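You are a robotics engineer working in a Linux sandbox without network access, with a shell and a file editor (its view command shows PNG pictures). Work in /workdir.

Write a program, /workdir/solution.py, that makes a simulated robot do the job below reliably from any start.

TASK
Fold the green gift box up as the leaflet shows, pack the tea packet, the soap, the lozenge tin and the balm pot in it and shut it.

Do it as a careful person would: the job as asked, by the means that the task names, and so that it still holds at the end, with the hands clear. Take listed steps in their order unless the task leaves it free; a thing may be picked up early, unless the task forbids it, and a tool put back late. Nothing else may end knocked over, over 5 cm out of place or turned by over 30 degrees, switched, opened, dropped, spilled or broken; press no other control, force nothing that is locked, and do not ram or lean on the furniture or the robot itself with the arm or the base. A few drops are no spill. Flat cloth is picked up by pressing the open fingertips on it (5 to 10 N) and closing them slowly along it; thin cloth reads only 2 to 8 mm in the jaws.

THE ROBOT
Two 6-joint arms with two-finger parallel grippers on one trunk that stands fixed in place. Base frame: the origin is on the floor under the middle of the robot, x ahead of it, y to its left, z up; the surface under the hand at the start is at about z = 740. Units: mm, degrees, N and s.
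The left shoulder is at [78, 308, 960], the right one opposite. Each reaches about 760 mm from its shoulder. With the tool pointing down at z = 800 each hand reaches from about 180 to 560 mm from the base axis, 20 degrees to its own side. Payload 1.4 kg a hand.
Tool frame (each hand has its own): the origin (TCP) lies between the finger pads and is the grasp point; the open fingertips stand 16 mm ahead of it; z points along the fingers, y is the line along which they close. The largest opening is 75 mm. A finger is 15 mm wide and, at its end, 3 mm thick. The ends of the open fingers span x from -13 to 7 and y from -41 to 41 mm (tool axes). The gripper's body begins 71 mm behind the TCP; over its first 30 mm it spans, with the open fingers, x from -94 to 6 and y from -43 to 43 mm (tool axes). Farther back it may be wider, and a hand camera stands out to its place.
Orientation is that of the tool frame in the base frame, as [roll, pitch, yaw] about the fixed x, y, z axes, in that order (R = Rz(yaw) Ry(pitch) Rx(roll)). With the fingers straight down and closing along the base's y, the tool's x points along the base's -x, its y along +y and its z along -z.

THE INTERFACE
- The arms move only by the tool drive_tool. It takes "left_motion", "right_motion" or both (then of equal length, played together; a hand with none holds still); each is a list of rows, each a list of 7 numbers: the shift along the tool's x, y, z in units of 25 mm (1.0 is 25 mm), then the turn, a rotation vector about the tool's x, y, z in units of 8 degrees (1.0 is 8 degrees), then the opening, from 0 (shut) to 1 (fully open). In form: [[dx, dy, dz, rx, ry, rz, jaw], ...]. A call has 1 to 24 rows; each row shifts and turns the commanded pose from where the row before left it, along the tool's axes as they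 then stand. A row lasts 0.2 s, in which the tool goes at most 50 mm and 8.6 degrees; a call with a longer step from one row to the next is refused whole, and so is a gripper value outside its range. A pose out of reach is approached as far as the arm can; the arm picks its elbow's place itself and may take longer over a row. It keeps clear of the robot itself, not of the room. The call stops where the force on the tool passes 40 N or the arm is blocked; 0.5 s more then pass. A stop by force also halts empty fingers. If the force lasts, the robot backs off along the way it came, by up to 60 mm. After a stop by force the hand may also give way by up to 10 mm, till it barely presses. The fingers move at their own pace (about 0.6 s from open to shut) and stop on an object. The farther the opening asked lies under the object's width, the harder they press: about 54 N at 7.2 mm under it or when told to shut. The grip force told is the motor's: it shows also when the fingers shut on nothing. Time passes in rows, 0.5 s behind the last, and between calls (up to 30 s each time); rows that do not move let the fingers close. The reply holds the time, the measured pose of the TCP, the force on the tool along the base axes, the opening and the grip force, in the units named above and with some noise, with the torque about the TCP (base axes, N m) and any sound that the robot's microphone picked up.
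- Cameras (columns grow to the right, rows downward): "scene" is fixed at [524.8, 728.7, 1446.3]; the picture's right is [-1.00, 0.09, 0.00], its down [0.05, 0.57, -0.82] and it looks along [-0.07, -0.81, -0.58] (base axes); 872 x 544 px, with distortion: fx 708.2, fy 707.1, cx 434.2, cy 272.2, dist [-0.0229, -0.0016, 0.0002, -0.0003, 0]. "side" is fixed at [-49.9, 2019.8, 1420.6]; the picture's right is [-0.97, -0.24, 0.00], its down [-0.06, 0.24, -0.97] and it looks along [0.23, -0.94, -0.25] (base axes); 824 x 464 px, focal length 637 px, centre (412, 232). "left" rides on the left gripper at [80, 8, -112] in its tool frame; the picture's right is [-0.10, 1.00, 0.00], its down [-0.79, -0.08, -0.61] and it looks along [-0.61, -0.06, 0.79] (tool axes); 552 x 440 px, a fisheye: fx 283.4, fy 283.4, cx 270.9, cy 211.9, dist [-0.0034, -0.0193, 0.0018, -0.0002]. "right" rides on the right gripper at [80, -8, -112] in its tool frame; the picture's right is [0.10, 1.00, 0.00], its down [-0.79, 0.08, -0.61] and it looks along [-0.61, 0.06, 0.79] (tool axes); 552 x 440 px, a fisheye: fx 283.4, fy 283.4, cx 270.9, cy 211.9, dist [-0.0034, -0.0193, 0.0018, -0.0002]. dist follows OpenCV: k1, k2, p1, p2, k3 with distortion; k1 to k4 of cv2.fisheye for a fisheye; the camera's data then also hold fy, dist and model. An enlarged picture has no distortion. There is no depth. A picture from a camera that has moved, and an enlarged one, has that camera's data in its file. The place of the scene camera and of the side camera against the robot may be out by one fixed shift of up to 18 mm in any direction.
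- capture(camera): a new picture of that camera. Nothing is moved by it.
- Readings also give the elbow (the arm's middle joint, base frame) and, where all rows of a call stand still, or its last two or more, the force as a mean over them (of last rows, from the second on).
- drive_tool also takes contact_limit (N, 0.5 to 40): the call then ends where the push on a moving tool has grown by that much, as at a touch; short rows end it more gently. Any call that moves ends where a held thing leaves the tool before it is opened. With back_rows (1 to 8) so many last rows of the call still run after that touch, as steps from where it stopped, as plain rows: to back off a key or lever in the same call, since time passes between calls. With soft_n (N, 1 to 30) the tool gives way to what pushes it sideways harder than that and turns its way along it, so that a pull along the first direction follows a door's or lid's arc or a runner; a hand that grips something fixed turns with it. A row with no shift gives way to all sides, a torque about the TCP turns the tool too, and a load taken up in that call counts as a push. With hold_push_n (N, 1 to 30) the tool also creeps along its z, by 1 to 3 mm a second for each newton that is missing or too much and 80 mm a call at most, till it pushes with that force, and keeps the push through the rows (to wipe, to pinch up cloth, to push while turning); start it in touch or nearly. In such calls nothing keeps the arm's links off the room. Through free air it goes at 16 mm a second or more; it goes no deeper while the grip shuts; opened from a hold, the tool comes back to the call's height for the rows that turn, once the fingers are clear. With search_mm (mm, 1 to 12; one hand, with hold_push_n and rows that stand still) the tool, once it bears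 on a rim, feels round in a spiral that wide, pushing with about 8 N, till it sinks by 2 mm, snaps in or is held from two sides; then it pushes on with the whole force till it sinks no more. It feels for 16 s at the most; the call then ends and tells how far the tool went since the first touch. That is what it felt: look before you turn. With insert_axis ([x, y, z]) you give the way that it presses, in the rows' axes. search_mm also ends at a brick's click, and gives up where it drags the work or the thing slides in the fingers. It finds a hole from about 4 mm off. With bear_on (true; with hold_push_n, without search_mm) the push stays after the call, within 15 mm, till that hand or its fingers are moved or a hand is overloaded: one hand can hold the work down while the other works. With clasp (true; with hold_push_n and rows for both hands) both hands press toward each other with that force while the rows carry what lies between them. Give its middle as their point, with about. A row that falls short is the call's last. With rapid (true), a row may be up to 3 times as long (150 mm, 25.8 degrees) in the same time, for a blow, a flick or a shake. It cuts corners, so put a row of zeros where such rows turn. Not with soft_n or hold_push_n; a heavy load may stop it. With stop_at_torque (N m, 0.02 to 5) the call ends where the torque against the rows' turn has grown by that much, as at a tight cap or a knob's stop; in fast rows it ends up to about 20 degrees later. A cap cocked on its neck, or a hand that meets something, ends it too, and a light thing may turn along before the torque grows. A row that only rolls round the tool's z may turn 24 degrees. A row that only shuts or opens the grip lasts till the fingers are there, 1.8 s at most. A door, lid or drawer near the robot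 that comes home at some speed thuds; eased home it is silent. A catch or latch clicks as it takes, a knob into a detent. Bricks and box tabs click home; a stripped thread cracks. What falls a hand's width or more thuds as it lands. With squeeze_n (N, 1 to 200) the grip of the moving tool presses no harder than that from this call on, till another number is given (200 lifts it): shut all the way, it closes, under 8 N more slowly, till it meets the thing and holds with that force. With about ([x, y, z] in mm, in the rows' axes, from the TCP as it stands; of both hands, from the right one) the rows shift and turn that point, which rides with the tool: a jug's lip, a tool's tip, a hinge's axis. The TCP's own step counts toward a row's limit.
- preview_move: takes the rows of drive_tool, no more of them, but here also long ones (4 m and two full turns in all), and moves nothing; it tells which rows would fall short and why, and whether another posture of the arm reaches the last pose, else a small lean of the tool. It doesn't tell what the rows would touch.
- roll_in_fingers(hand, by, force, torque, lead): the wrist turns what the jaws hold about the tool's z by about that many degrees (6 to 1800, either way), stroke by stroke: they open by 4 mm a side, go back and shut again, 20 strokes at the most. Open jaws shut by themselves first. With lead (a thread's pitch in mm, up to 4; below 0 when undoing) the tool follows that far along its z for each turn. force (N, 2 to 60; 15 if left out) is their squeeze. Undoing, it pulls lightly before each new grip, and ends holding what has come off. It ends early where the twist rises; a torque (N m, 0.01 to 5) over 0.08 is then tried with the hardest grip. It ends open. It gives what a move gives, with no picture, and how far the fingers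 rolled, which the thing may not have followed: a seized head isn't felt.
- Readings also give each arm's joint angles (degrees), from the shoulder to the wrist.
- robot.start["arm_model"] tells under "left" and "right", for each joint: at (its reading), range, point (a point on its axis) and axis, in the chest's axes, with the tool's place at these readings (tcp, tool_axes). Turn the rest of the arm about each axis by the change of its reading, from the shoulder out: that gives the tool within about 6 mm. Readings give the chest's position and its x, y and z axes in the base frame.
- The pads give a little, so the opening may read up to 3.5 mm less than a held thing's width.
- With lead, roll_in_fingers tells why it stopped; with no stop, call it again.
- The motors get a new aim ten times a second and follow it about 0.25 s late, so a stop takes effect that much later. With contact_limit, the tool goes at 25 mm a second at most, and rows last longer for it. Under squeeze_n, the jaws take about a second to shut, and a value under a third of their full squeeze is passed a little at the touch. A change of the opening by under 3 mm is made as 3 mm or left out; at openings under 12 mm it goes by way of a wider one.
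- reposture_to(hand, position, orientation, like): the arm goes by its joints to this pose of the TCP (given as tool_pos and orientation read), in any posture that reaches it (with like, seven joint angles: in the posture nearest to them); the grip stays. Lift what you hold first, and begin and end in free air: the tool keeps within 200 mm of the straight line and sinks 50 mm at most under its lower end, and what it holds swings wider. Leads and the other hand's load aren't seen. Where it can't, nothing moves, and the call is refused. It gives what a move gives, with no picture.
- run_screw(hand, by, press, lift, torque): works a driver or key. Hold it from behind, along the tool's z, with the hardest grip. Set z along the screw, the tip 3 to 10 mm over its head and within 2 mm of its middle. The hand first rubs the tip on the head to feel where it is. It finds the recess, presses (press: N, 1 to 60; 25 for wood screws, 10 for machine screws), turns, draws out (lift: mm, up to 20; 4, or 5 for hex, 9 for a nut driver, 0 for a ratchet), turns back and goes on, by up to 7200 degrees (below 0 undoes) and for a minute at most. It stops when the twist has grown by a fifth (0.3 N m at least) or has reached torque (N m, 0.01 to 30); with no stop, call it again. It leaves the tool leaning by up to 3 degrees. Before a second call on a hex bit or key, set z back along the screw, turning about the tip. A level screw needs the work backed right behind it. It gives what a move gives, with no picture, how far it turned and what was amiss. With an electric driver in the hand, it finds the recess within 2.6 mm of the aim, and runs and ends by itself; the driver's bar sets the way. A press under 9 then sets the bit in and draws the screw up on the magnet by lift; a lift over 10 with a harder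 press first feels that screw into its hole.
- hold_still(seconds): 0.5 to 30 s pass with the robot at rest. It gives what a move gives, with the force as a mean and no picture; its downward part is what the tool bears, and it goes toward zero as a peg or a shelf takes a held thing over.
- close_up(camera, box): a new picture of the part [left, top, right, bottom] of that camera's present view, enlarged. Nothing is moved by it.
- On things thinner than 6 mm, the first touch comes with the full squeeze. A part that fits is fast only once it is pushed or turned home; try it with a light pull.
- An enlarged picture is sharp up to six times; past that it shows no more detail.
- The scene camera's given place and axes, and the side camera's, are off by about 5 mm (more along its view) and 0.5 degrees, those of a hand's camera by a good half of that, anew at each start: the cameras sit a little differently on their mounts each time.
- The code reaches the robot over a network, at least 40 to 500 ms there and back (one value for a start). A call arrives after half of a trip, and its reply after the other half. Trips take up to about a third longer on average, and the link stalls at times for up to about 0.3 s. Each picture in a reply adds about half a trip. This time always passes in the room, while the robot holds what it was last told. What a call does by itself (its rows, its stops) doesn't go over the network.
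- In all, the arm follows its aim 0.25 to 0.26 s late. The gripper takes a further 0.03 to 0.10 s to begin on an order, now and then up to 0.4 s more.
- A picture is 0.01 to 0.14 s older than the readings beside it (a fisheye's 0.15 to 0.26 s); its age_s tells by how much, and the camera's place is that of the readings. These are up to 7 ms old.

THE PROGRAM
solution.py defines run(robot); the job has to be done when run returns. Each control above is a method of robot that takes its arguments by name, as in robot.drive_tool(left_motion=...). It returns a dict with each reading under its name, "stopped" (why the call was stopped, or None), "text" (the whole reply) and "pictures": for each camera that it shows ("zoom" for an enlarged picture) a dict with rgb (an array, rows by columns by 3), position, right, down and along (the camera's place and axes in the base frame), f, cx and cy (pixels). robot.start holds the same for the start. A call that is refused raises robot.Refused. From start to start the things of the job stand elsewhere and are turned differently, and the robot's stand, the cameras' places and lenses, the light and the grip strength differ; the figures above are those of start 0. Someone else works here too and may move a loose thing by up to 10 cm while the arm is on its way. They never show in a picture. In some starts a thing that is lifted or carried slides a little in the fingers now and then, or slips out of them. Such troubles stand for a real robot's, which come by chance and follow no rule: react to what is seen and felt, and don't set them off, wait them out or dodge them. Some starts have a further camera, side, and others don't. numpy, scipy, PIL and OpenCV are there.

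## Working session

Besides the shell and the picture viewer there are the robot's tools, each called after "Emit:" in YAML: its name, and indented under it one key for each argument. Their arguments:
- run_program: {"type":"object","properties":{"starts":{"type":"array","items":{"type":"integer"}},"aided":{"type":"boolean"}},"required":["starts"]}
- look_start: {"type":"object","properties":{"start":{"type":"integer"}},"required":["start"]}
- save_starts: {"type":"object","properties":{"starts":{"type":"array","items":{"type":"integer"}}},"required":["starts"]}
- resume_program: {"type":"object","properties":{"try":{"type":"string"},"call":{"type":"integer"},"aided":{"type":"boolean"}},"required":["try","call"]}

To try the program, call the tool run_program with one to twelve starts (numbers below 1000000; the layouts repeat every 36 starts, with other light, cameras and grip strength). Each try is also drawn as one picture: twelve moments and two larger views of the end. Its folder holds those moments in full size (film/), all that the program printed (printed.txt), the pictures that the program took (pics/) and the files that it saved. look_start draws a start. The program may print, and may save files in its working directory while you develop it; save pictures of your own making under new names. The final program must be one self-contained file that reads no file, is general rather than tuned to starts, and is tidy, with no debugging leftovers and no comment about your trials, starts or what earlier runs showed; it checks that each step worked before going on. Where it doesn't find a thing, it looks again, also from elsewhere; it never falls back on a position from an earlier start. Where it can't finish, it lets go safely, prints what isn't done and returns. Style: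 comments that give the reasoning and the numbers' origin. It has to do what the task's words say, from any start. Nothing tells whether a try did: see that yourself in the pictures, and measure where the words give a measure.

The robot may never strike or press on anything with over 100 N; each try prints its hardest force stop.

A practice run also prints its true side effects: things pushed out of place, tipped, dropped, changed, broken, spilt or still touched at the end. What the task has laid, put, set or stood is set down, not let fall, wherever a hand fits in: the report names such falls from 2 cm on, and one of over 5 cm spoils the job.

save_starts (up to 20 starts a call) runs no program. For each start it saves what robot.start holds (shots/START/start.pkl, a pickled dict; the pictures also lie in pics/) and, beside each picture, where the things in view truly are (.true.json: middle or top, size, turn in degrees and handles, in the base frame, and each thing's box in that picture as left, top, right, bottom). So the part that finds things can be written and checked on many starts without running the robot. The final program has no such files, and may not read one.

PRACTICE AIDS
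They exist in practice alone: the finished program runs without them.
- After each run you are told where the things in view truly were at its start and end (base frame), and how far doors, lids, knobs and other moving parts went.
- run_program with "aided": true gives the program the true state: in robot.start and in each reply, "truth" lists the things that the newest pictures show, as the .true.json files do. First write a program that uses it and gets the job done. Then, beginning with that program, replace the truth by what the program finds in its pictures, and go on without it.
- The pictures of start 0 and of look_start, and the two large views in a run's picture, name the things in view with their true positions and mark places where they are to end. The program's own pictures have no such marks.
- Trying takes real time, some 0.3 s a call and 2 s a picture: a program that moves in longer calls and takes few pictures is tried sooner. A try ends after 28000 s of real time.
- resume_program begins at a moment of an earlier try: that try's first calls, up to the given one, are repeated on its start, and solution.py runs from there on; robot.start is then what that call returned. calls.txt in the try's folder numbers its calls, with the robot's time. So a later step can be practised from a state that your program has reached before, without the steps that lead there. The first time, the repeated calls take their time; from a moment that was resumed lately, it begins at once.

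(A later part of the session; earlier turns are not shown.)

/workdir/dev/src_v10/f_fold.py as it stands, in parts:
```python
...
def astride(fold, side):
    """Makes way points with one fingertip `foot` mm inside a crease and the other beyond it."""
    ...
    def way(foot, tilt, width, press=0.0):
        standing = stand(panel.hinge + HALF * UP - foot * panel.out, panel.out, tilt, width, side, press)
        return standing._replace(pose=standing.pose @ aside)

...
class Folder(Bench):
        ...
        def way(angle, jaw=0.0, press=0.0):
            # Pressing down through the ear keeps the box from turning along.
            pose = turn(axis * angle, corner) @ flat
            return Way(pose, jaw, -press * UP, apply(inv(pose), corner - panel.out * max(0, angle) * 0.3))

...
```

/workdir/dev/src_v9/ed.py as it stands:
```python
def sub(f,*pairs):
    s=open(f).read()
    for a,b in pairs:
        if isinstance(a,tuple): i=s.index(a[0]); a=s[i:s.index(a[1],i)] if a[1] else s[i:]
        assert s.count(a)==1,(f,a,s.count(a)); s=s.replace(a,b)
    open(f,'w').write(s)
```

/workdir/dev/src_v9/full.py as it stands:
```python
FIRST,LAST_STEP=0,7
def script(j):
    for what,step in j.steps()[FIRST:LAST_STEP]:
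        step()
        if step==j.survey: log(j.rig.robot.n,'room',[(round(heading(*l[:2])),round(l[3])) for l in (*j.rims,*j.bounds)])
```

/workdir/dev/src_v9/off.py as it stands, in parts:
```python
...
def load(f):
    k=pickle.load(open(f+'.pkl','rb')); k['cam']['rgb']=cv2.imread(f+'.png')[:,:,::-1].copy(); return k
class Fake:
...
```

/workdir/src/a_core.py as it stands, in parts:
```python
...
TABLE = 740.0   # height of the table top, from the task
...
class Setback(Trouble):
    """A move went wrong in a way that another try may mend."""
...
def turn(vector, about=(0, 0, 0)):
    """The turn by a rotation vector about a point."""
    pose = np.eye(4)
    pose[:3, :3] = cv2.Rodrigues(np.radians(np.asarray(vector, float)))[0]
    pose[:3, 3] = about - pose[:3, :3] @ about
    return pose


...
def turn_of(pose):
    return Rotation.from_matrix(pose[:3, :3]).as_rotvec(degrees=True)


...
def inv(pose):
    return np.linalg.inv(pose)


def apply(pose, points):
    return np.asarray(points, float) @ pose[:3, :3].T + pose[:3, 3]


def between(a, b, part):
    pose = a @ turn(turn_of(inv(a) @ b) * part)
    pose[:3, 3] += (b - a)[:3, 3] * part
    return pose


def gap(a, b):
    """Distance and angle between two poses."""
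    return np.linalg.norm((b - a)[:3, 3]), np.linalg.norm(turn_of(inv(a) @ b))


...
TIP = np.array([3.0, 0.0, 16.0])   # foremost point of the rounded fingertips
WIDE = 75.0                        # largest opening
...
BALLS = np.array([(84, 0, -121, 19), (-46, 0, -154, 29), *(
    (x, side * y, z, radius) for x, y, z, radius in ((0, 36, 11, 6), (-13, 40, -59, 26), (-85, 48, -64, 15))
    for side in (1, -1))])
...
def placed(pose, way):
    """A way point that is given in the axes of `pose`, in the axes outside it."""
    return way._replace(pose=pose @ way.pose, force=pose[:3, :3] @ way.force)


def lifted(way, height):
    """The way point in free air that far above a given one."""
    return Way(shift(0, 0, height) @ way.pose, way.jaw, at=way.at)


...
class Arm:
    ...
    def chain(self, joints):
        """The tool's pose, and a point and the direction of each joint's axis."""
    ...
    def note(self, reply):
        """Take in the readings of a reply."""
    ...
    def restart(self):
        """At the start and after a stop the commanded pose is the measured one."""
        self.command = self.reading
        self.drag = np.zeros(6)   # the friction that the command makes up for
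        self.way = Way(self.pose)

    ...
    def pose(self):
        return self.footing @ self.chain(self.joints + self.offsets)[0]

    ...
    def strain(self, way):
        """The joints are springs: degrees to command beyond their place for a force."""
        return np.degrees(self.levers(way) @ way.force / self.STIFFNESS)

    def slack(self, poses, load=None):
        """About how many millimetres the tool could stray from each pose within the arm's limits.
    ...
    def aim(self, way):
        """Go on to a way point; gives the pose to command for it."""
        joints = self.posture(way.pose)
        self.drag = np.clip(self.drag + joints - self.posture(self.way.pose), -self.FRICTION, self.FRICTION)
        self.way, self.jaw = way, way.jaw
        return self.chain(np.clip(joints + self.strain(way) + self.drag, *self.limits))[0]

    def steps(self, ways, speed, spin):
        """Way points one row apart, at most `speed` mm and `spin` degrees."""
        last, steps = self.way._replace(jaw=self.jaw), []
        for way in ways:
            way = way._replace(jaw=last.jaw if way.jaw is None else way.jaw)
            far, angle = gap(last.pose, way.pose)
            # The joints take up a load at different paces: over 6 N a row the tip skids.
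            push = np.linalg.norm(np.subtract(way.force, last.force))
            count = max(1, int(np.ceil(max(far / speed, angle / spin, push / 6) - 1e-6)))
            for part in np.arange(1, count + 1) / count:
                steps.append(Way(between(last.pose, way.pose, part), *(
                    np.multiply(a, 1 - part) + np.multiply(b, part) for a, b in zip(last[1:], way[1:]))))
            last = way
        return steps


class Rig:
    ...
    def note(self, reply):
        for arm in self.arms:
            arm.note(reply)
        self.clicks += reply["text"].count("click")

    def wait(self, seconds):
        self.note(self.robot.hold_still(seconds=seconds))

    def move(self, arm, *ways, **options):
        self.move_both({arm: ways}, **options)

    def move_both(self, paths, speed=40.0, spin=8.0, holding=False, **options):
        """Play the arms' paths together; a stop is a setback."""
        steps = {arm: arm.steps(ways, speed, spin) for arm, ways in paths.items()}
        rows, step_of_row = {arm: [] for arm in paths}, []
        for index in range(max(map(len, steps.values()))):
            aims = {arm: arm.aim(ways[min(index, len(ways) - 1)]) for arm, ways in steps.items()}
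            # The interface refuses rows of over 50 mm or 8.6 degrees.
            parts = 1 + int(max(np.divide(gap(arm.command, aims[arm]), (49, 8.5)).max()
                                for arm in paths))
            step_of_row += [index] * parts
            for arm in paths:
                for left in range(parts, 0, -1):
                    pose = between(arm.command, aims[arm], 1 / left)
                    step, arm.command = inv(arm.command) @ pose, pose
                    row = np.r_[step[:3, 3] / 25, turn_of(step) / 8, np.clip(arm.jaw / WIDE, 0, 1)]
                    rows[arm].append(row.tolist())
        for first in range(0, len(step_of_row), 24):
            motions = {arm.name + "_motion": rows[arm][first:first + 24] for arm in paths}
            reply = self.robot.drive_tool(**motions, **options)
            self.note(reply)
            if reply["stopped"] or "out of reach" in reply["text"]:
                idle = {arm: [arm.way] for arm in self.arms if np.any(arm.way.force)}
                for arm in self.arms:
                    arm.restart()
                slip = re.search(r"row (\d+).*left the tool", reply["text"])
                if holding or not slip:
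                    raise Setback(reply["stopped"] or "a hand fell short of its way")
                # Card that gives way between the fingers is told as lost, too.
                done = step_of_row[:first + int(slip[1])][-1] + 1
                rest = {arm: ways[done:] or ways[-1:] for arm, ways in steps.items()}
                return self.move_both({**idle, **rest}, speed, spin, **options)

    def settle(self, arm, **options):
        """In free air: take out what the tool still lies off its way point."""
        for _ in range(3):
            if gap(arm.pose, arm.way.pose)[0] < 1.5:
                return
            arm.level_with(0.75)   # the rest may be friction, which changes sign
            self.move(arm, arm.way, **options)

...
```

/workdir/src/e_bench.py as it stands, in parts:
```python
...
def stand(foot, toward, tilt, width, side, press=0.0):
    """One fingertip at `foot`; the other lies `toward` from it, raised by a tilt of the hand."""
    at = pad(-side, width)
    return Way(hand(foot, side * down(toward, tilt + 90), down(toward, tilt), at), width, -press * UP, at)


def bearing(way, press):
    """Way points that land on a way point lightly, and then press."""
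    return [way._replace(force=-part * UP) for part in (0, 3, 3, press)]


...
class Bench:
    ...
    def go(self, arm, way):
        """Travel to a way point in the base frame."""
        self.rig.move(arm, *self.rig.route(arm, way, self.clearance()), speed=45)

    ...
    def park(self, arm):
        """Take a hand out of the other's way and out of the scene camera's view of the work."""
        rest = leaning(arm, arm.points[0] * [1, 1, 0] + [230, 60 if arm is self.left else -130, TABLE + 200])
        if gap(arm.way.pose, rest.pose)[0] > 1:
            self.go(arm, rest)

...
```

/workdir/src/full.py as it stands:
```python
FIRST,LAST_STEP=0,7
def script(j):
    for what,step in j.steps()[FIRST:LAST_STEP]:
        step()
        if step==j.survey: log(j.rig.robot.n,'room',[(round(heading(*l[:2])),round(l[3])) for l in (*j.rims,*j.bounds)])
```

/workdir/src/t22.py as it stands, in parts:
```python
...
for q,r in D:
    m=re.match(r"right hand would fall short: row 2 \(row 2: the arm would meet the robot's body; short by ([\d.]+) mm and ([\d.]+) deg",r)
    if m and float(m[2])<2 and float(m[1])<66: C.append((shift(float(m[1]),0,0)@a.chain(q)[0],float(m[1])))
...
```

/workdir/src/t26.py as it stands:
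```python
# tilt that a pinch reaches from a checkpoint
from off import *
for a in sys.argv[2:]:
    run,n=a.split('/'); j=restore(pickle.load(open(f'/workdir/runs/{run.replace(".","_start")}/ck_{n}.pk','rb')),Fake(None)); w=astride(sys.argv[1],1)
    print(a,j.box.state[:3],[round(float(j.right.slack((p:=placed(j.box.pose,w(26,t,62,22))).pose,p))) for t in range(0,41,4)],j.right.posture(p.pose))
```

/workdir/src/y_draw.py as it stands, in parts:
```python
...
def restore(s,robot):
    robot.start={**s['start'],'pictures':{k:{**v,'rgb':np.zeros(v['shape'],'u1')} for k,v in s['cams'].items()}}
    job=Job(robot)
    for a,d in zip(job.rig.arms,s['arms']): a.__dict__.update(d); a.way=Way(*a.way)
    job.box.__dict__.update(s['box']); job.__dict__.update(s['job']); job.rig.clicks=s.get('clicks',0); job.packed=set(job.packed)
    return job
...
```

```bash
cd /workdir/src; python3 t26.py inner 081.68/224; python3 - <<'E'
from off import *
j=restore(pickle.load(open('/workdir/runs/081_start68/ck_224.pk','rb')),Fake(None)); a=j.right
q=np.array([41,30,133,-19,103,85.]); P,pts,_=a.chain(q); print(apply(P,BALLS[:,:3]).round().tolist(),pts.round().tolist())
w=placed(j.box.pose,astride('inner',1)(22,40,62,22)); s=a.strain(w); print(s,apply(a.chain(q+s)[0],BALLS[:,:3]).round().tolist())
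E
grep -n -i "body" ../runs/081_start68/calls.txt | sed -n 2,4p | cut -c1-500; sed -n '232,242p' ../runs/081_start68/calls.txt | cut -c1-260; grep -h "robot's body" ../runs/07[356]_start{56,68}/log.txt | cut -c1-150 | sed 's/NOTE right hand//; s/the arm would meet the//' | sed -n '15,18p;36,43p;51,54p'
```

```text
081.68/224 [ 292.4 -115.3  136. ] [52, 59, 59, 53, 47, 37, 26, 15, 5, -5, -14] [ 40.7  29.6 139.7 -29.4 103.4  84.9]
[[256.0, 21.0, 847.0], [313.0, -86.0, 903.0], [402.0, 5.0, 783.0], [362.0, -38.0, 742.0], [371.0, -17.0, 843.0], [326.0, -65.0, 797.0], [415.0, -69.0, 868.0], [362.0, -127.0, 814.0]] [[60.0, -300.0, 919.0], [75.0, -287.0, 960.0], [175.0, -200.0, 1189.0], [272.0, -116.0, 972.0], [329.0, -66.0, 935.0], [325.0, -80.0, 884.0]]
[ 0.   6.6  4.4 19.4 -0.3 -3.3] [[180.0, -45.0, 787.0], [268.0, -126.0, 849.0], [293.0, -86.0, 681.0], [246.0, -140.0, 676.0], [290.0, -84.0, 752.0], [238.0, -144.0, 747.0], [347.0, -124.0, 774.0], [284.0, -197.0, 768.0]]
232 376.1 s drive_tool
233 377.3 s drive_tool
234 380.6 s drive_tool
235 381.8 s drive_tool
236 383.2 s drive_tool
237 385.0 s drive_tool
238 386.0 s drive_tool
239 389.4 s drive_tool
240 392.4 s drive_tool
241 392.4 s capture
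242 392.6 s close_up
315   row 8 (row 8:  robot's body; short by 8.0 mm and 2.0 degrees) J -43 26 128 8 63 -1
343   row 8 (row 8:  robot's body; short by 7.0 mm and 2.0 degrees) J -43 27 127 10 62 -2
357   row 6 (row 6:  robot's body; short by 7.0 mm and 2.0 degrees) J -41 25 128 9 69 -2
382   row 6 (row 6:  robot's body; short by 5.0 mm and 1.0 degrees) J -41 26 127 11 66 -4
437   row 8 (row 8:  robot's body; short by 10.0 mm and 1.0 degrees) J 45 27 134 -5 112 100
469   row 6 (row 6:  robot's body; short by 12.0 mm and 1.0 degrees) J 48 26 128 11 111 105
479   row 2 (row 2:  robot's body; short by 17.0 mm and 1.0 degrees) J 55 -8 136 51 88 0
481   row 1 (row 1:  robot's body; short by 3.0 mm and 0.0 degrees) J 55 -8 136 51 88 0
482   row 3 (row 3:  robot's body; short by 3.0 mm and 0.0 degrees) J 53 -6 135 51 88 -2
483   row 2 (row 2:  robot's body; short by 11.0 mm and 3.0 degrees) J 40 -10 136 54 88 -4
484   row 1 (row 1:  robot's body; short by 44.0 mm and 7.0 degrees) J 40 -10 136 54 88 -4
485   row 1 (row 1:  robot's body; short by 44.0 mm and 7.0 degrees) J 40 -11 136 54 88 -4
262   row 9 (row 9:  robot's body; short by 10.0 mm and 1.0 degrees) J 34 28 137 -21 96 74
264   row 1 (row 1:  robot's body; short by 4.0 mm and 0.0 degrees) J 33 28 137 -22 96 75
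265   row 1 (row 1:  robot's body; short by 4.0 mm and 1.0 degrees) J 33 28 137 -22 96 75
672   row 5 (row 5:  robot's body; short by 6.0 mm and 4.0 degrees) J -39 4 134 57 90 69
```

```bash
cd /workdir/src; cat > e2.py <<'E'
def script(j):
    a=j.right; j.park(j.left); R=j.rig.robot
    w=stand(np.array([300.,-300,TABLE+2]),Y,20,30,1,22); w=w._replace(pose=w.pose@turn((0,-18,0),TIP))
    j.go(a,lifted(w,40)); j.rig.settle(a); log('slack',a.slack(w.pose),a.slack(w.pose,w))
    try: j.rig.move(a,*bearing(w,28),speed=10)
    except Setback as e: log(e)
    log(a.force,a.reading[:3,3]); j.rig.wait(2); log(a.force,a.reading[:3,3])
    r=R.drive_tool(right_motion=[[0,0,0,0,0,0,.4]]*3); log(r['right_wrist_force'],r['right_tool_pos'])
E
./mk e2.py
```

```text
(no output)
```

Emit:
run_program:
  starts: [56]
  aided: true

```text
start 56: the program ran to its end; ended at 11 s after 7 calls; force stops 0; side effects: none; picture: runs/083_start56/film.png
truly, at the start (base frame, mm): green gift box middle [286.0, -210.0, 741.0], turned -178.0 degrees; tea packet middle [242.0, 127.0, 758.0], turned -115.0 degrees; green gift box inside top [286.0, -212.0, 742.0], turned -178.0 degrees; soap middle [285.0, 213.0, 758.0], turned -115.0 degrees; lozenge tin middle [360.0, 175.0, 757.0], turned -115.0 degrees; balm pot middle [317.0, 90.0, 757.0], turned -117.0 degrees; goods board middle [301.0, 151.0, 744.0], turned -117.0 degrees; green gift box wall top middle [282.0, -83.0, 741.0], turned to -0.0 degrees (shut 90.0, open 0.0); green gift box front wall middle [283.0, -110.0, 741.0], turned to -0.0 degrees (shut 90.0, open 0.0); green gift box inner wall middle [282.0, -56.0, 741.0], turned to -0.0 degrees (shut 90.0, open 0.0); yellow t-shirt middle [532.0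, 212.0, 774.0], its own corners (two of the hem, then the upper outer ends) [[471.0, 215.0, 742.0], [529.0, 215.0, 741.0], [557.0, 116.0, 741.0], [495.0, 286.0, 741.0]], the middle of its top edge [614.0, 190.0, 742.0], 19% lying open; green gift box right front ear middle [173.0, -111.0, 741.0], turned to -0.0 degrees (shut 90.0, open 0.0); green gift box left front ear middle [393.0, -105.0, 741.0], turned to -0.0 degrees (shut 90.0, open 0.0); green gift box right side middle [175.0, -213.0, 741.0], turned to 0.0 degrees (shut 90.0, open 0.0); green gift box left side middle [397.0, -207.0, 741.0], turned to 0.0 degrees (shut 90.0, open 0.0); green gift box back wall middle [289.0, -310.0, 741.0], turned to -0.0 degrees (shut 90.0, open 0.0)
truly, at the end (base frame, mm): green gift box middle [286.0, -210.0, 741.0], turned -178.0 degrees; tea packet middle [242.0, 127.0, 758.0], turned -115.0 degrees; green gift box inside top [286.0, -212.0, 742.0], turned -178.0 degrees; soap middle [285.0, 213.0, 758.0], turned -115.0 degrees; lozenge tin middle [360.0, 175.0, 757.0], turned -115.0 degrees; balm pot middle [317.0, 90.0, 757.0], turned -117.0 degrees; green gift box back wall middle [289.0, -310.0, 741.0], turned to -0.0 degrees (shut 90.0, open 0.0); green gift box left back ear middle [399.0, -306.0, 741.0], turned to 0.0 degrees (shut 90.0, open 0.0); green gift box lid middle [292.0, -406.0, 741.0], turned to 0.0 degrees (shut 90.0, open 0.0); green gift box right back ear middle [179.0, -313.0, 741.0], turned to 0.0 degrees (shut 90.0, open 0.0); green gift box left side middle [397.0, -207.0, 741.0], turned to 0.0 degrees (shut 90.0, open 0.0); green gift box right side middle [175.0, -213.0, 741.0], turned to 0.0 degrees (shut 90.0, open 0.0); green gift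 box left lid wing middle [393.0, -406.0, 741.0], turned to 0.0 degrees (shut 90.0, open 0.0); green gift box right lid wing middle [191.0, -412.0, 741.0], turned to 0.0 degrees (shut 90.0, open 0.0); green gift box front wall middle [283.0, -110.0, 741.0], turned to -0.0 degrees (shut 90.0, open 0.0); green gift box lid flap middle [294.0, -497.0, 741.0], turned to 0.0 degrees (shut 90.0, open 0.0)
truly, parts that move: green gift box wall top turns from 90 (shut) to 0 (open) degrees: -0 at the start, -0 to -0 on the way, -0 at the end; green gift box front wall turns from 90 (shut) to 0 (open) degrees: -0 at the start, -0 to -0 on the way, -0 at the end; green gift box inner wall turns from 90 (shut) to 0 (open) degrees: -0 at the start, -0 to -0 on the way, -0 at the end; green gift box right front ear turns from 90 (shut) to 0 (open) degrees: -0 at the start, -0 to -0 on the way, -0 at the end; green gift box left front ear turns from 90 (shut) to 0 (open) degrees: -0 at the start, -0 to -0 on the way, -0 at the end; green gift box right side turns from 90 (shut) to 0 (open) degrees: 0 at the start, 0 to 0 on the way, 0 at the end; green gift box left side turns from 90 (shut) to 0 (open) degrees: 0 at the start, 0 to 0 on the way, 0 at the end; green gift box back wall turns from 90 (shut) to 0 (open) degrees: -0 at the start, -0 to -0 on the way, -0 at the end
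```

```bash
cd /workdir/src; cut -c1-300 $(ls -d ../runs/*_start56 | tail -1)/log.txt
```

```text
slack -2.3931863605025683 -19.0
5  NOTE right hand row 3 (row 3: the arm would meet the robot's body; short by 8.0 mm and 0.0 degrees) J -12 10 147 7 67 -6
a hand fell short of its way
[ 0.  -0.1  1.2] [ 297.  -291.   781.4]
[-0.3  1.   0.8] [ 297.  -291.   781.5]
[0.5, -0.2, 0.6] [297.0, -291.0, 781.5]
end 7 11.3 real 9
```

```bash
cd /workdir/src; sed -i 's/300.,-300/322.,-300/; s/lifted(w,40)/lifted(w,15)/; s/30,1,22/30,1,28/' e2.py; ./mk e2.py
```

```text
(no output)
```

Emit:
run_program:
  starts: [56]
  aided: true

```text
start 56: the program ran to its end; ended at 12 s after 7 calls; force stops 0; side effects: gift box back is still touched; picture: runs/084_start56/film.png
truly, at the start (base frame, mm): green gift box middle [286.0, -210.0, 741.0], turned -178.0 degrees; tea packet middle [242.0, 127.0, 758.0], turned -115.0 degrees; green gift box inside top [286.0, -212.0, 742.0], turned -178.0 degrees; soap middle [285.0, 213.0, 758.0], turned -115.0 degrees; lozenge tin middle [360.0, 175.0, 757.0], turned -115.0 degrees; balm pot middle [317.0, 90.0, 757.0], turned -117.0 degrees; goods board middle [301.0, 151.0, 744.0], turned -117.0 degrees; green gift box wall top middle [282.0, -83.0, 741.0], turned to -0.0 degrees (shut 90.0, open 0.0); green gift box front wall middle [283.0, -110.0, 741.0], turned to -0.0 degrees (shut 90.0, open 0.0); green gift box inner wall middle [282.0, -56.0, 741.0], turned to -0.0 degrees (shut 90.0, open 0.0); yellow t-shirt middle [532.0, 212.0, 774.0], its own corners (two of the hem, then the upper outer ends) [[471.0, 215.0, 742.0], [529.0, 215.0, 741.0], [557.0, 116.0, 741.0], [495.0, 286.0, 741.0]], the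 middle of its top edge [614.0, 190.0, 742.0], 19% lying open; green gift box right front ear middle [173.0, -111.0, 741.0], turned to -0.0 degrees (shut 90.0, open 0.0); green gift box left front ear middle [393.0, -105.0, 741.0], turned to -0.0 degrees (shut 90.0, open 0.0); green gift box right side middle [175.0, -213.0, 741.0], turned to 0.0 degrees (shut 90.0, open 0.0); green gift box left side middle [397.0, -207.0, 741.0], turned to 0.0 degrees (shut 90.0, open 0.0); green gift box back wall middle [289.0, -310.0, 741.0], turned to -0.0 degrees (shut 90.0, open 0.0)
truly, at the end (base frame, mm): green gift box middle [286.0, -210.0, 741.0], turned -178.0 degrees; tea packet middle [242.0, 127.0, 758.0], turned -115.0 degrees; green gift box inside top [286.0, -212.0, 742.0], turned -178.0 degrees; soap middle [285.0, 213.0, 758.0], turned -115.0 degrees; lozenge tin middle [360.0, 175.0, 757.0], turned -115.0 degrees; balm pot middle [317.0, 90.0, 757.0], turned -117.0 degrees; green gift box back wall middle [289.0, -310.0, 741.0], turned to -0.0 degrees (shut 90.0, open 0.0); green gift box left back ear middle [399.0, -306.0, 741.0], turned to 0.0 degrees (shut 90.0, open 0.0); green gift box left side middle [397.0, -207.0, 741.0], turned to 0.0 degrees (shut 90.0, open 0.0); green gift box lid middle [292.0, -406.0, 741.0], turned to 0.0 degrees (shut 90.0, open 0.0); green gift box left lid wing middle [393.0, -406.0, 741.0], turned to 0.0 degrees (shut 90.0, open 0.0); green gift box right back ear middle [179.0, -313.0, 741.0], turned to 0.0 degrees (shut 90.0, open 0.0); green gift box right side middle [175.0, -213.0, 741.0], turned to 0.0 degrees (shut 90.0, open 0.0); green gift box right lid wing middle [191.0, -412.0, 741.0], turned to 0.0 degrees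 (shut 90.0, open 0.0); green gift box front wall middle [283.0, -110.0, 741.0], turned to -0.0 degrees (shut 90.0, open 0.0); green gift box left front ear middle [393.0, -105.0, 741.0], turned to -0.0 degrees (shut 90.0, open 0.0)
truly, parts that move: green gift box wall top turns from 90 (shut) to 0 (open) degrees: -0 at the start, -0 to -0 on the way, -0 at the end; green gift box front wall turns from 90 (shut) to 0 (open) degrees: -0 at the start, -0 to -0 on the way, -0 at the end; green gift box inner wall turns from 90 (shut) to 0 (open) degrees: -0 at the start, -0 to -0 on the way, -0 at the end; green gift box right front ear turns from 90 (shut) to 0 (open) degrees: -0 at the start, -0 to -0 on the way, -0 at the end; green gift box left front ear turns from 90 (shut) to 0 (open) degrees: -0 at the start, -0 to -0 on the way, -0 at the end; green gift box right side turns from 90 (shut) to 0 (open) degrees: 0 at the start, 0 to 0 on the way, 0 at the end; green gift box left side turns from 90 (shut) to 0 (open) degrees: 0 at the start, 0 to 0 on the way, 0 at the end; green gift box back wall turns from 90 (shut) to 0 (open) degrees: -0 at the start, -0 to -0 on the way, -0 at the end
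```

```bash
cd /workdir/src; cut -c1-300 $(ls -d ../runs/*_start56 | tail -1)/log.txt
```

```text
slack 19.402112283872953 -19.0
5  NOTE right hand row 7 (row 7: the arm would meet the robot's body; short by 10.0 mm and 2.0 degrees) J -11 18 143 3 68 -5
a hand fell short of its way
[-3.  -0.3 17.5] [ 319.8 -293.8  763.6]
[-1.3 -0.1 17.2] [ 319.9 -294.   763.6]
[-0.4, -0.2, 17.1] [319.9, -294.0, 763.6]
end 7 12.1 real 14
```

```bash
cd /workdir/src; python3 - <<'E'
from ed import sub
sub('a_core.py',
(('''    def move_both(self''','''    def settle('''),'''    def move_both(self, paths, speed=40.0, spin=8.0, holding=False, **options):
        """Play the arms' paths together; a stop is a setback."""
        steps = {arm: arm.steps(ways, speed, spin) for arm, ways in paths.items()}
        rows, step_of_row, aims = {arm: [] for arm in paths}, [], []
        for index in range(max(map(len, steps.values()))):
            aims.append({arm: arm.aim(ways[:index + 1][-1]) for arm, ways in steps.items()})
            # The interface refuses rows of over 50 mm or 8.6 degrees.
            parts = 1 + int(max(np.divide(gap(arm.command, aims[-1][arm]), (49, 8.5)).max() for arm in paths))
            step_of_row += [index] * parts
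            for arm in paths:
                rows[arm] += [arm.row(between(arm.command, aims[-1][arm], 1 / left)) for left in range(parts, 0, -1)]
        for first in range(0, len(step_of_row), 24):
            motions = {arm.name + "_motion": rows[arm][first:first + 24] for arm in paths}
            reply = self.robot.drive_tool(**motions, **options)
            self.note(reply)
            short = re.search(r"out of reach.*?row (\\d+)", reply["text"])
            slip = re.search(r"row (\\d+).*left the tool", reply["text"])
            if reply["stopped"]:
                idle = {arm: [arm.way] for arm in self.arms if np.any(arm.way.force)}
                for arm in self.arms:
                    arm.restart()
                if holding or not slip:
                    raise Setback(reply["stopped"])
                # Card that gives way between the fingers is told as lost, too.
                done = step_of_row[:first + int(slip[1])][-1] + 1
                rest = {arm: ways[done:] or ways[-1:] for arm, ways in steps.items()}
                return self.move_both({**idle, **rest}, speed, spin, **options)
            if short:
                # Here the command stays about where that row left it: under a load, far beyond the tool.
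                last = step_of_row[:first + int(short[1])][-1]
                for arm, ways in steps.items():
                    arm.command, arm.way = aims[last][arm], ways[:last + 1][-1]
                for arm in self.arms:
                    if not np.any(arm.way.force):
                        arm.restart()
                raise Setback("a hand fell short of its way")

'''),
('''    def steps(self, ways''','''    def row(self, pose):
        """The row of drive_tool that takes the command on to a pose."""
        step, self.command = inv(self.command) @ pose, pose
        return np.r_[step[:3, 3] / 25, turn_of(step) / 8, np.clip(self.jaw / WIDE, 0, 1)].tolist()

    def steps(self, ways'''))
E
grep -h "NOTE" ../runs/0[78]*/log.txt | sed 's/^[0-9]* *NOTE//; s/[-0-9.]\+/#/g' | cut -c1-150 | sort | uniq -c | sort -rn | head -14; ./mk full.py
```

```text
     75  right hand row # (row #: the arm would meet the robot's body; short by # mm and # degrees) J # # # # # #
     43  heard: click, click
     16  stopped in row # (right hand): the held thing left the tool; the commanded pose is now the measured one
     10  stopped in row # (right hand):  at # N J # # # # # #
      5  stopped in row # (left hand):  at # N J # # # # # #
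      4  stopped in row # (left hand): the held thing left the tool; the commanded pose is now the measured one
      3  right hand row # (row #: joint # at its end ; short by # mm and # degrees) J # # # # # #
      1  stopped in row # (right hand): the arm was blocked; the commanded pose is now the measured one
      1  stopped in row # (right hand): the arm was blocked (hand on something outside); the commanded pose is now the measured one
```

Emit:
run_program:
  starts: [56,68,92,104]
  aided: true

```text
start 56: the program ran to its end; ended at 1330 s after 810 calls; force stops 1, the hardest at 40 N; side effects: none; picture: runs/085_start56/film.png
truly, at the start (base frame, mm): green gift box middle [286.0, -210.0, 741.0], turned -178.0 degrees; tea packet middle [242.0, 127.0, 758.0], turned -115.0 degrees; green gift box inside top [286.0, -212.0, 742.0], turned -178.0 degrees; soap middle [285.0, 213.0, 758.0], turned -115.0 degrees; lozenge tin middle [360.0, 175.0, 757.0], turned -115.0 degrees; balm pot middle [317.0, 90.0, 757.0], turned -117.0 degrees; goods board middle [301.0, 151.0, 744.0], turned -117.0 degrees; green gift box wall top middle [282.0, -83.0, 741.0], turned to -0.0 degrees (shut 90.0, open 0.0); green gift box front wall middle [283.0, -110.0, 741.0], turned to -0.0 degrees (shut 90.0, open 0.0); green gift box inner wall middle [282.0, -56.0, 741.0], turned to -0.0 degrees (shut 90.0, open 0.0); yellow t-shirt middle [532.0, 212.0, 774.0], its own corners (two of the hem, then the upper outer ends) [[471.0, 215.0, 742.0], [529.0, 215.0, 741.0], [557.0, 116.0, 741.0], [495.0, 286.0, 741.0]], the middle of its top edge [614.0, 190.0, 742.0], 19% lying open; green gift box right front ear middle [173.0, -111.0, 741.0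], turned to -0.0 degrees (shut 90.0, open 0.0); green gift box left front ear middle [393.0, -105.0, 741.0], turned to -0.0 degrees (shut 90.0, open 0.0); green gift box right side middle [175.0, -213.0, 741.0], turned to 0.0 degrees (shut 90.0, open 0.0); green gift box left side middle [397.0, -207.0, 741.0], turned to 0.0 degrees (shut 90.0, open 0.0); green gift box back wall middle [289.0, -310.0, 741.0], turned to -0.0 degrees (shut 90.0, open 0.0)
truly, at the end (base frame, mm): green gift box middle [356.0, -242.0, 741.0], turned 177.0 degrees; green gift box inside top [356.0, -243.0, 742.0], turned 177.0 degrees; soap middle [395.0, -219.0, 752.0], turned 177.0 degrees; lozenge tin middle [322.0, -210.0, 751.0], turned 177.0 degrees; green gift box right back ear middle [293.0, -312.0, 765.0], turned to 89.4 degrees (shut 90.0, open 0.0); green gift box back wall middle [352.0, -318.0, 766.0], turned to 87.6 degrees (shut 90.0, open 0.0); green gift box left back ear middle [412.0, -318.0, 765.0], turned to 89.4 degrees (shut 90.0, open 0.0); green gift box lid middle [356.0, -248.0, 787.0], turned to 94.9 degrees (shut 90.0, open 0.0); green gift box right lid wing middle [276.0, -242.0, 768.0], turned to 97.8 degrees (shut 90.0, open 0.0); green gift box right side middle [270.0, -237.0, 766.0], turned to 89.8 degrees (shut 90.0, open 0.0); green gift box left lid wing middle [436.0, -250.0, 768.0], turned to 96.2 degrees (shut 90.0, open 0.0); goods board middle [301.0, 151.0, 744.0], turned -117.0 degrees; green gift box left side middle [443.0, -246.0, 766.0], turned to 89.6 degrees (shut 90.0, open 0.0); leaflet middle [563.0, -320.0, 873.0], turned -92.0 degrees; green gift box wall top middle [360.0, -169.0, 790.0], turned to 86.4 degrees (shut 90.0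, open 0.0); yellow t-shirt middle [532.0, 212.0, 774.0], its own corners (two of the hem, then the upper outer ends) [[471.0, 215.0, 742.0], [529.0, 215.0, 741.0], [557.0, 116.0, 741.0], [495.0, 286.0, 741.0]], the middle of its top edge [614.0, 190.0, 742.0], 19% lying open
truly, parts that move: green gift box wall top turns from 90 (shut) to 0 (open) degrees: -0 at the start, -0 to 102.5 on the way, 86.4 at the end; green gift box front wall turns from 90 (shut) to 0 (open) degrees: -0 at the start, -0.1 to 90.7 on the way, 89.4 at the end; green gift box inner wall turns from 90 (shut) to 0 (open) degrees: -0 at the start, -0 to 107.9 on the way, 92.8 at the end; green gift box right front ear turns from 90 (shut) to 0 (open) degrees: -0 at the start, -20.7 to 160.2 on the way, 89.6 at the end; green gift box left front ear turns from 90 (shut) to 0 (open) degrees: -0 at the start, -22.9 to 162.3 on the way, 89.6 at the end; green gift box right side turns from 90 (shut) to 0 (open) degrees: 0 at the start, 0 to 144.8 on the way, 89.8 at the end; green gift box left side turns from 90 (shut) to 0 (open) degrees: 0 at the start, 0 to 148.1 on the way, 89.6 at the end; green gift box back wall turns from 90 (shut) to 0 (open) degrees: -0 at the start, -0.8 to 90.6 on the way, 87.6 at the end

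start 68: the program ran to its end; ended at 1239 s after 824 calls; force stops 0; side effects: none; picture: runs/085_start68/film.png
truly, at the start (base frame, mm): green gift box middle [309.0, -162.0, 741.0], turned 110.0 degrees; tea packet middle [485.0, 75.0, 758.0], turned -139.0 degrees; green gift box inside top [307.0, -163.0, 742.0], turned 110.0 degrees; soap middle [560.0, 135.0, 758.0], turned -139.0 degrees; lozenge tin middle [612.0, 69.0, 757.0], turned -139.0 degrees; balm pot middle [538.0, 9.0, 757.0], turned -141.0 degrees; green gift box front wall middle [403.0, -128.0, 741.0], turned to -0.0 degrees (shut 90.0, open 0.0); green gift box wall top middle [428.0, -118.0, 741.0], turned to -0.0 degrees (shut 90.0, open 0.0); green gift box left side middle [347.0, -266.0, 741.0], turned to 0.0 degrees (shut 90.0, open 0.0); green gift box left front ear middle [443.0, -231.0, 741.0], turned to -0.0 degrees (shut 90.0, open 0.0); green gift box inner wall middle [453.0, -109.0, 741.0], turned to -0.0 degrees (shut 90.0, open 0.0); green gift box back wall middle [215.0, -197.0, 741.0], turned to -0.0 degrees (shut 90.0, open 0.0); green gift box right side middle [270.0, -58.0, 741.0], turned to 0.0 degrees (shut 90.0, open 0.0); green gift box right front ear middle [366.0, -23.0, 741.0], turned to -0.0 degrees (shut 90.0, open 0.0); green gift box left back ear middle [254.0, -300.0, 741.0], turned to 0.0 degrees (shut 90.0, open 0.0); green gift box right back ear middle [177.0, -93.0, 741.0], turned to 0.0 degrees (shut 90.0, open 0.0)
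truly, at the end (base frame, mm): green gift box middle [344.0, -48.0, 741.0], turned -160.0 degrees; tea packet middle [334.0, -84.0, 752.0], turned 20.0 degrees; green gift box inside top [345.0, -49.0, 742.0], turned -160.0 degrees; soap middle [370.0, -7.0, 752.0], turned 20.0 degrees; lozenge tin middle [306.0, -43.0, 751.0], turned -161.0 degrees; balm pot middle [393.0, -63.0, 752.0], turned -156.0 degrees; leaflet middle [556.0, -554.0, 873.0], turned -157.0 degrees; green gift box right back ear middle [313.0, -137.0, 765.0], turned to 90.5 degrees (shut 90.0, open 0.0); green gift box back wall middle [371.0, -120.0, 766.0], turned to 87.7 degrees (shut 90.0, open 0.0); green gift box wall top middle [319.0, 21.0, 790.0], turned to 85.8 degrees (shut 90.0, open 0.0); green gift box left front ear middle [373.0, 40.0, 766.0], turned to 89.6 degrees (shut 90.0, open 0.0); green gift box front wall middle [318.0, 23.0, 766.0], turned to 89.4 degrees (shut 90.0, open 0.0); green gift box inner wall middle [320.0, 17.0, 766.0], turned to 93.3 degrees (shut 90.0, open 0.0); green gift box right lid wing middle [270.0, -79.0, 769.0], turned to 95.6 degrees (shut 90.0, open 0.0); green gift box lid flap middle [322.0, 14.0, 765.0], turned to 85.8 degrees (shut 90.0, open 0.0); green gift box right side middle [263.0, -78.0, 766.0], turned to 89.8 degrees (shut 90.0, open 0.0)
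truly, parts that move: green gift box front wall turns from 90 (shut) to 0 (open) degrees: -0 at the start, -0.1 to 99 on the way, 89.4 at the end; green gift box wall top turns from 90 (shut) to 0 (open) degrees: -0 at the start, -0 to 105.5 on the way, 85.8 at the end; green gift box left side turns from 90 (shut) to 0 (open) degrees: 0 at the start, 0 to 142.4 on the way, 89.6 at the end; green gift box left front ear turns from 90 (shut) to 0 (open) degrees: -0 at the start, -13.5 to 159.4 on the way, 89.6 at the end; green gift box inner wall turns from 90 (shut) to 0 (open) degrees: -0 at the start, -0 to 108.5 on the way, 93.3 at the end; green gift box back wall turns from 90 (shut) to 0 (open) degrees: -0 at the start, -0.8 to 91.2 on the way, 87.7 at the end; green gift box right side turns from 90 (shut) to 0 (open) degrees: 0 at the start, 0 to 145 on the way, 89.8 at the end; green gift box right front ear turns from 90 (shut) to 0 (open) degrees: -0 at the start, -21.4 to 156.7 on the way, 89.6 at the end

start 92: the program ran to its end; ended at 1603 s after 1029 calls; force stops 0; side effects: none; picture: runs/085_start92/film.png
truly, at the start (base frame, mm): green gift box middle [286.0, -210.0, 741.0], turned -178.0 degrees; tea packet middle [242.0, 127.0, 758.0], turned -115.0 degrees; green gift box inside top [286.0, -212.0, 742.0], turned -178.0 degrees; soap middle [285.0, 213.0, 758.0], turned -115.0 degrees; lozenge tin middle [360.0, 175.0, 757.0], turned -115.0 degrees; balm pot middle [317.0, 90.0, 757.0], turned -117.0 degrees; green gift box front wall middle [283.0, -110.0, 741.0], turned to -0.0 degrees (shut 90.0, open 0.0); green gift box wall top middle [282.0, -83.0, 741.0], turned to -0.0 degrees (shut 90.0, open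 0.0); green gift box inner wall middle [282.0, -56.0, 741.0], turned to -0.0 degrees (shut 90.0, open 0.0); green gift box left front ear middle [393.0, -105.0, 741.0], turned to -0.0 degrees (shut 90.0, open 0.0); green gift box left side middle [397.0, -207.0, 741.0], turned to 0.0 degrees (shut 90.0, open 0.0); green gift box right front ear middle [173.0, -111.0, 741.0], turned to -0.0 degrees (shut 90.0, open 0.0); green gift box right side middle [175.0, -213.0, 741.0], turned to 0.0 degrees (shut 90.0, open 0.0); goods board middle [301.0, 151.0, 744.0], turned -117.0 degrees; green gift box back wall middle [289.0, -310.0, 741.0], turned to -0.0 degrees (shut 90.0, open 0.0); green gift box left back ear middle [399.0, -306.0, 741.0], turned to 0.0 degrees (shut 90.0, open 0.0)
truly, at the end (base frame, mm): green gift box middle [361.0, -180.0, 741.0], turned 178.0 degrees; tea packet middle [335.0, -209.0, 752.0], turned 178.0 degrees; green gift box inside top [361.0, -181.0, 742.0], turned 178.0 degrees; soap middle [398.0, -158.0, 752.0], turned 177.0 degrees; lozenge tin middle [326.0, -151.0, 751.0], turned 178.0 degrees; balm pot middle [399.0, -214.0, 752.0], turned -176.0 degrees; green gift box right back ear middle [299.0, -250.0, 765.0], turned to 89.9 degrees (shut 90.0, open 0.0); green gift box back wall middle [358.0, -256.0, 766.0], turned to 87.6 degrees (shut 90.0, open 0.0); green gift box left back ear middle [418.0, -255.0, 765.0], turned to 89.5 degrees (shut 90.0, open 0.0); goods board middle [302.0, 152.0, 744.0], turned -116.0 degrees; green gift box lid middle [361.0, -186.0, 788.0], turned to 94.0 degrees (shut 90.0, open 0.0); leaflet middle [563.0, -320.0, 873.0], turned -92.0 degrees; green gift box right lid wing middle [279.0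, -180.0, 769.0], turned to 92.1 degrees (shut 90.0, open 0.0); green gift box right side middle [275.0, -176.0, 766.0], turned to 89.8 degrees (shut 90.0, open 0.0); yellow t-shirt middle [532.0, 212.0, 774.0], its own corners (two of the hem, then the upper outer ends) [[471.0, 215.0, 742.0], [529.0, 215.0, 741.0], [557.0, 116.0, 741.0], [495.0, 286.0, 741.0]], the middle of its top edge [614.0, 190.0, 742.0], 19% lying open; green gift box left lid wing middle [441.0, -186.0, 769.0], turned to 96.0 degrees (shut 90.0, open 0.0)
truly, parts that move: green gift box front wall turns from 90 (shut) to 0 (open) degrees: -0 at the start, -0.1 to 90.6 on the way, 89.5 at the end; green gift box wall top turns from 90 (shut) to 0 (open) degrees: -0 at the start, -0 to 97.1 on the way, 82 at the end; green gift box inner wall turns from 90 (shut) to 0 (open) degrees: -0 at the start, -0 to 109 on the way, 97.1 at the end; green gift box left front ear turns from 90 (shut) to 0 (open) degrees: -0 at the start, -16.1 to 162.7 on the way, 89.6 at the end; green gift box left side turns from 90 (shut) to 0 (open) degrees: 0 at the start, 0 to 145.5 on the way, 89.6 at the end; green gift box right front ear turns from 90 (shut) to 0 (open) degrees: -0 at the start, -19.4 to 161.4 on the way, 89.6 at the end; green gift box right side turns from 90 (shut) to 0 (open) degrees: 0 at the start, 0 to 146.8 on the way, 89.8 at the end; green gift box back wall turns from 90 (shut) to 0 (open) degrees: -0 at the start, -1 to 90.6 on the way, 87.6 at the end

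start 104: the program ran to its end; ended at 1322 s after 767 calls; force stops 0; side effects: none; picture: runs/085_start104/film.png
truly, at the start (base frame, mm): green gift box middle [309.0, -162.0, 741.0], turned 110.0 degrees; tea packet middle [485.0, 75.0, 758.0], turned -139.0 degrees; green gift box inside top [307.0, -163.0, 742.0], turned 110.0 degrees; soap middle [560.0, 135.0, 758.0], turned -139.0 degrees; lozenge tin middle [612.0, 70.0, 757.0], turned -139.0 degrees; balm pot middle [538.0, 9.0, 757.0], turned -141.0 degrees; green gift box right side middle [270.0, -58.0, 741.0], turned to 0.0 degrees (shut 90.0, open 0.0); green gift box front wall middle [403.0, -127.0, 741.0], turned to -0.0 degrees (shut 90.0, open 0.0); green gift box back wall middle [215.0, -197.0, 741.0], turned to -0.0 degrees (shut 90.0, open 0.0); green gift box right front ear middle [366.0, -23.0, 741.0], turned to -0.0 degrees (shut 90.0, open 0.0); green gift box wall top middle [428.0, -118.0, 741.0], turned to -0.0 degrees (shut 90.0, open 0.0); green gift box right back ear middle [177.0, -93.0, 741.0], turned to 0.0 degrees (shut 90.0, open 0.0); green gift box left side middle [347.0, -266.0, 741.0], turned to 0.0 degrees (shut 90.0, open 0.0); green gift box inner wall middle [453.0, -109.0, 741.0], turned to -0.0 degrees (shut 90.0, open 0.0); green gift box left front ear middle [443.0, -230.0, 741.0], turned to -0.0 degrees (shut 90.0, open 0.0); green gift box left back ear middle [254.0, -300.0, 741.0], turned to 0.0 degrees (shut 90.0, open 0.0)
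truly, at the end (base frame, mm): green gift box middle [354.0, -22.0, 741.0], turned -142.0 degrees; tea packet middle [350.0, -59.0, 752.0], turned 38.0 degrees; green gift box inside top [355.0, -24.0, 742.0], turned -142.0 degrees; soap middle [366.0, 20.0, 752.0], turned -141.0 degrees; lozenge tin middle [612.0, 70.0, 757.0], turned -139.0 degrees; balm pot middle [538.0, 9.0, 757.0], turned -141.0 degrees; green gift box right back ear middle [350.0, -115.0, 765.0], turned to 93.1 degrees (shut 90.0, open 0.0); green gift box right side middle [286.0, -75.0, 766.0], turned to 90.1 degrees (shut 90.0, open 0.0); green gift box wall top middle [309.0, 35.0, 790.0], turned to 88.6 degrees (shut 90.0, open 0.0); green gift box right lid wing middle [395.0, -206.0, 822.0], turned to 97.1 degrees (shut 90.0, open 0.0); green gift box back wall middle [413.0, -99.0, 754.0], turned to 32.0 degrees (shut 90.0, open 0.0); green gift box left back ear middle [445.0, -42.0, 766.0], turned to 92.4 degrees (shut 90.0, open 0.0); green gift box lid middle [462.0, -163.0, 804.0], turned to -0.5 degrees (shut 90.0, open 0.0); green gift box right front ear middle [264.0, 0.0, 765.0], turned to 89.6 degrees (shut 90.0, open 0.0); green gift box inner wall middle [311.0, 33.0, 766.0], turned to 90.6 degrees (shut 90.0, open 0.0); green gift box front wall middle [307.0, 38.0, 766.0], turned to 89.4 degrees (shut 90.0, open 0.0)
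truly, parts that move: green gift box right side turns from 90 (shut) to 0 (open) degrees: 0 at the start, 0 to 144.3 on the way, 90.1 at the end; green gift box front wall turns from 90 (shut) to 0 (open) degrees: -0 at the start, -0.3 to 104.6 on the way, 89.4 at the end; green gift box back wall turns from 90 (shut) to 0 (open) degrees: -0 at the start, -1.1 to 76.1 on the way, 32 at the end; green gift box right front ear turns from 90 (shut) to 0 (open) degrees: -0 at the start, -19.4 to 156.3 on the way, 89.6 at the end; green gift box wall top turns from 90 (shut) to 0 (open) degrees: -0 at the start, -0 to 108.1 on the way, 88.6 at the end; green gift box right back ear turns from 90 (shut) to 0 (open) degrees: 0 at the start, -19.4 to 159.7 on the way, 93.1 at the end; green gift box left side turns from 90 (shut) to 0 (open) degrees: 0 at the start, 0 to 146 on the way, 89.4 at the end; green gift box inner wall turns from 90 (shut) to 0 (open) degrees: -0 at the start, -0 to 108.4 on the way, 90.6 at the end
```

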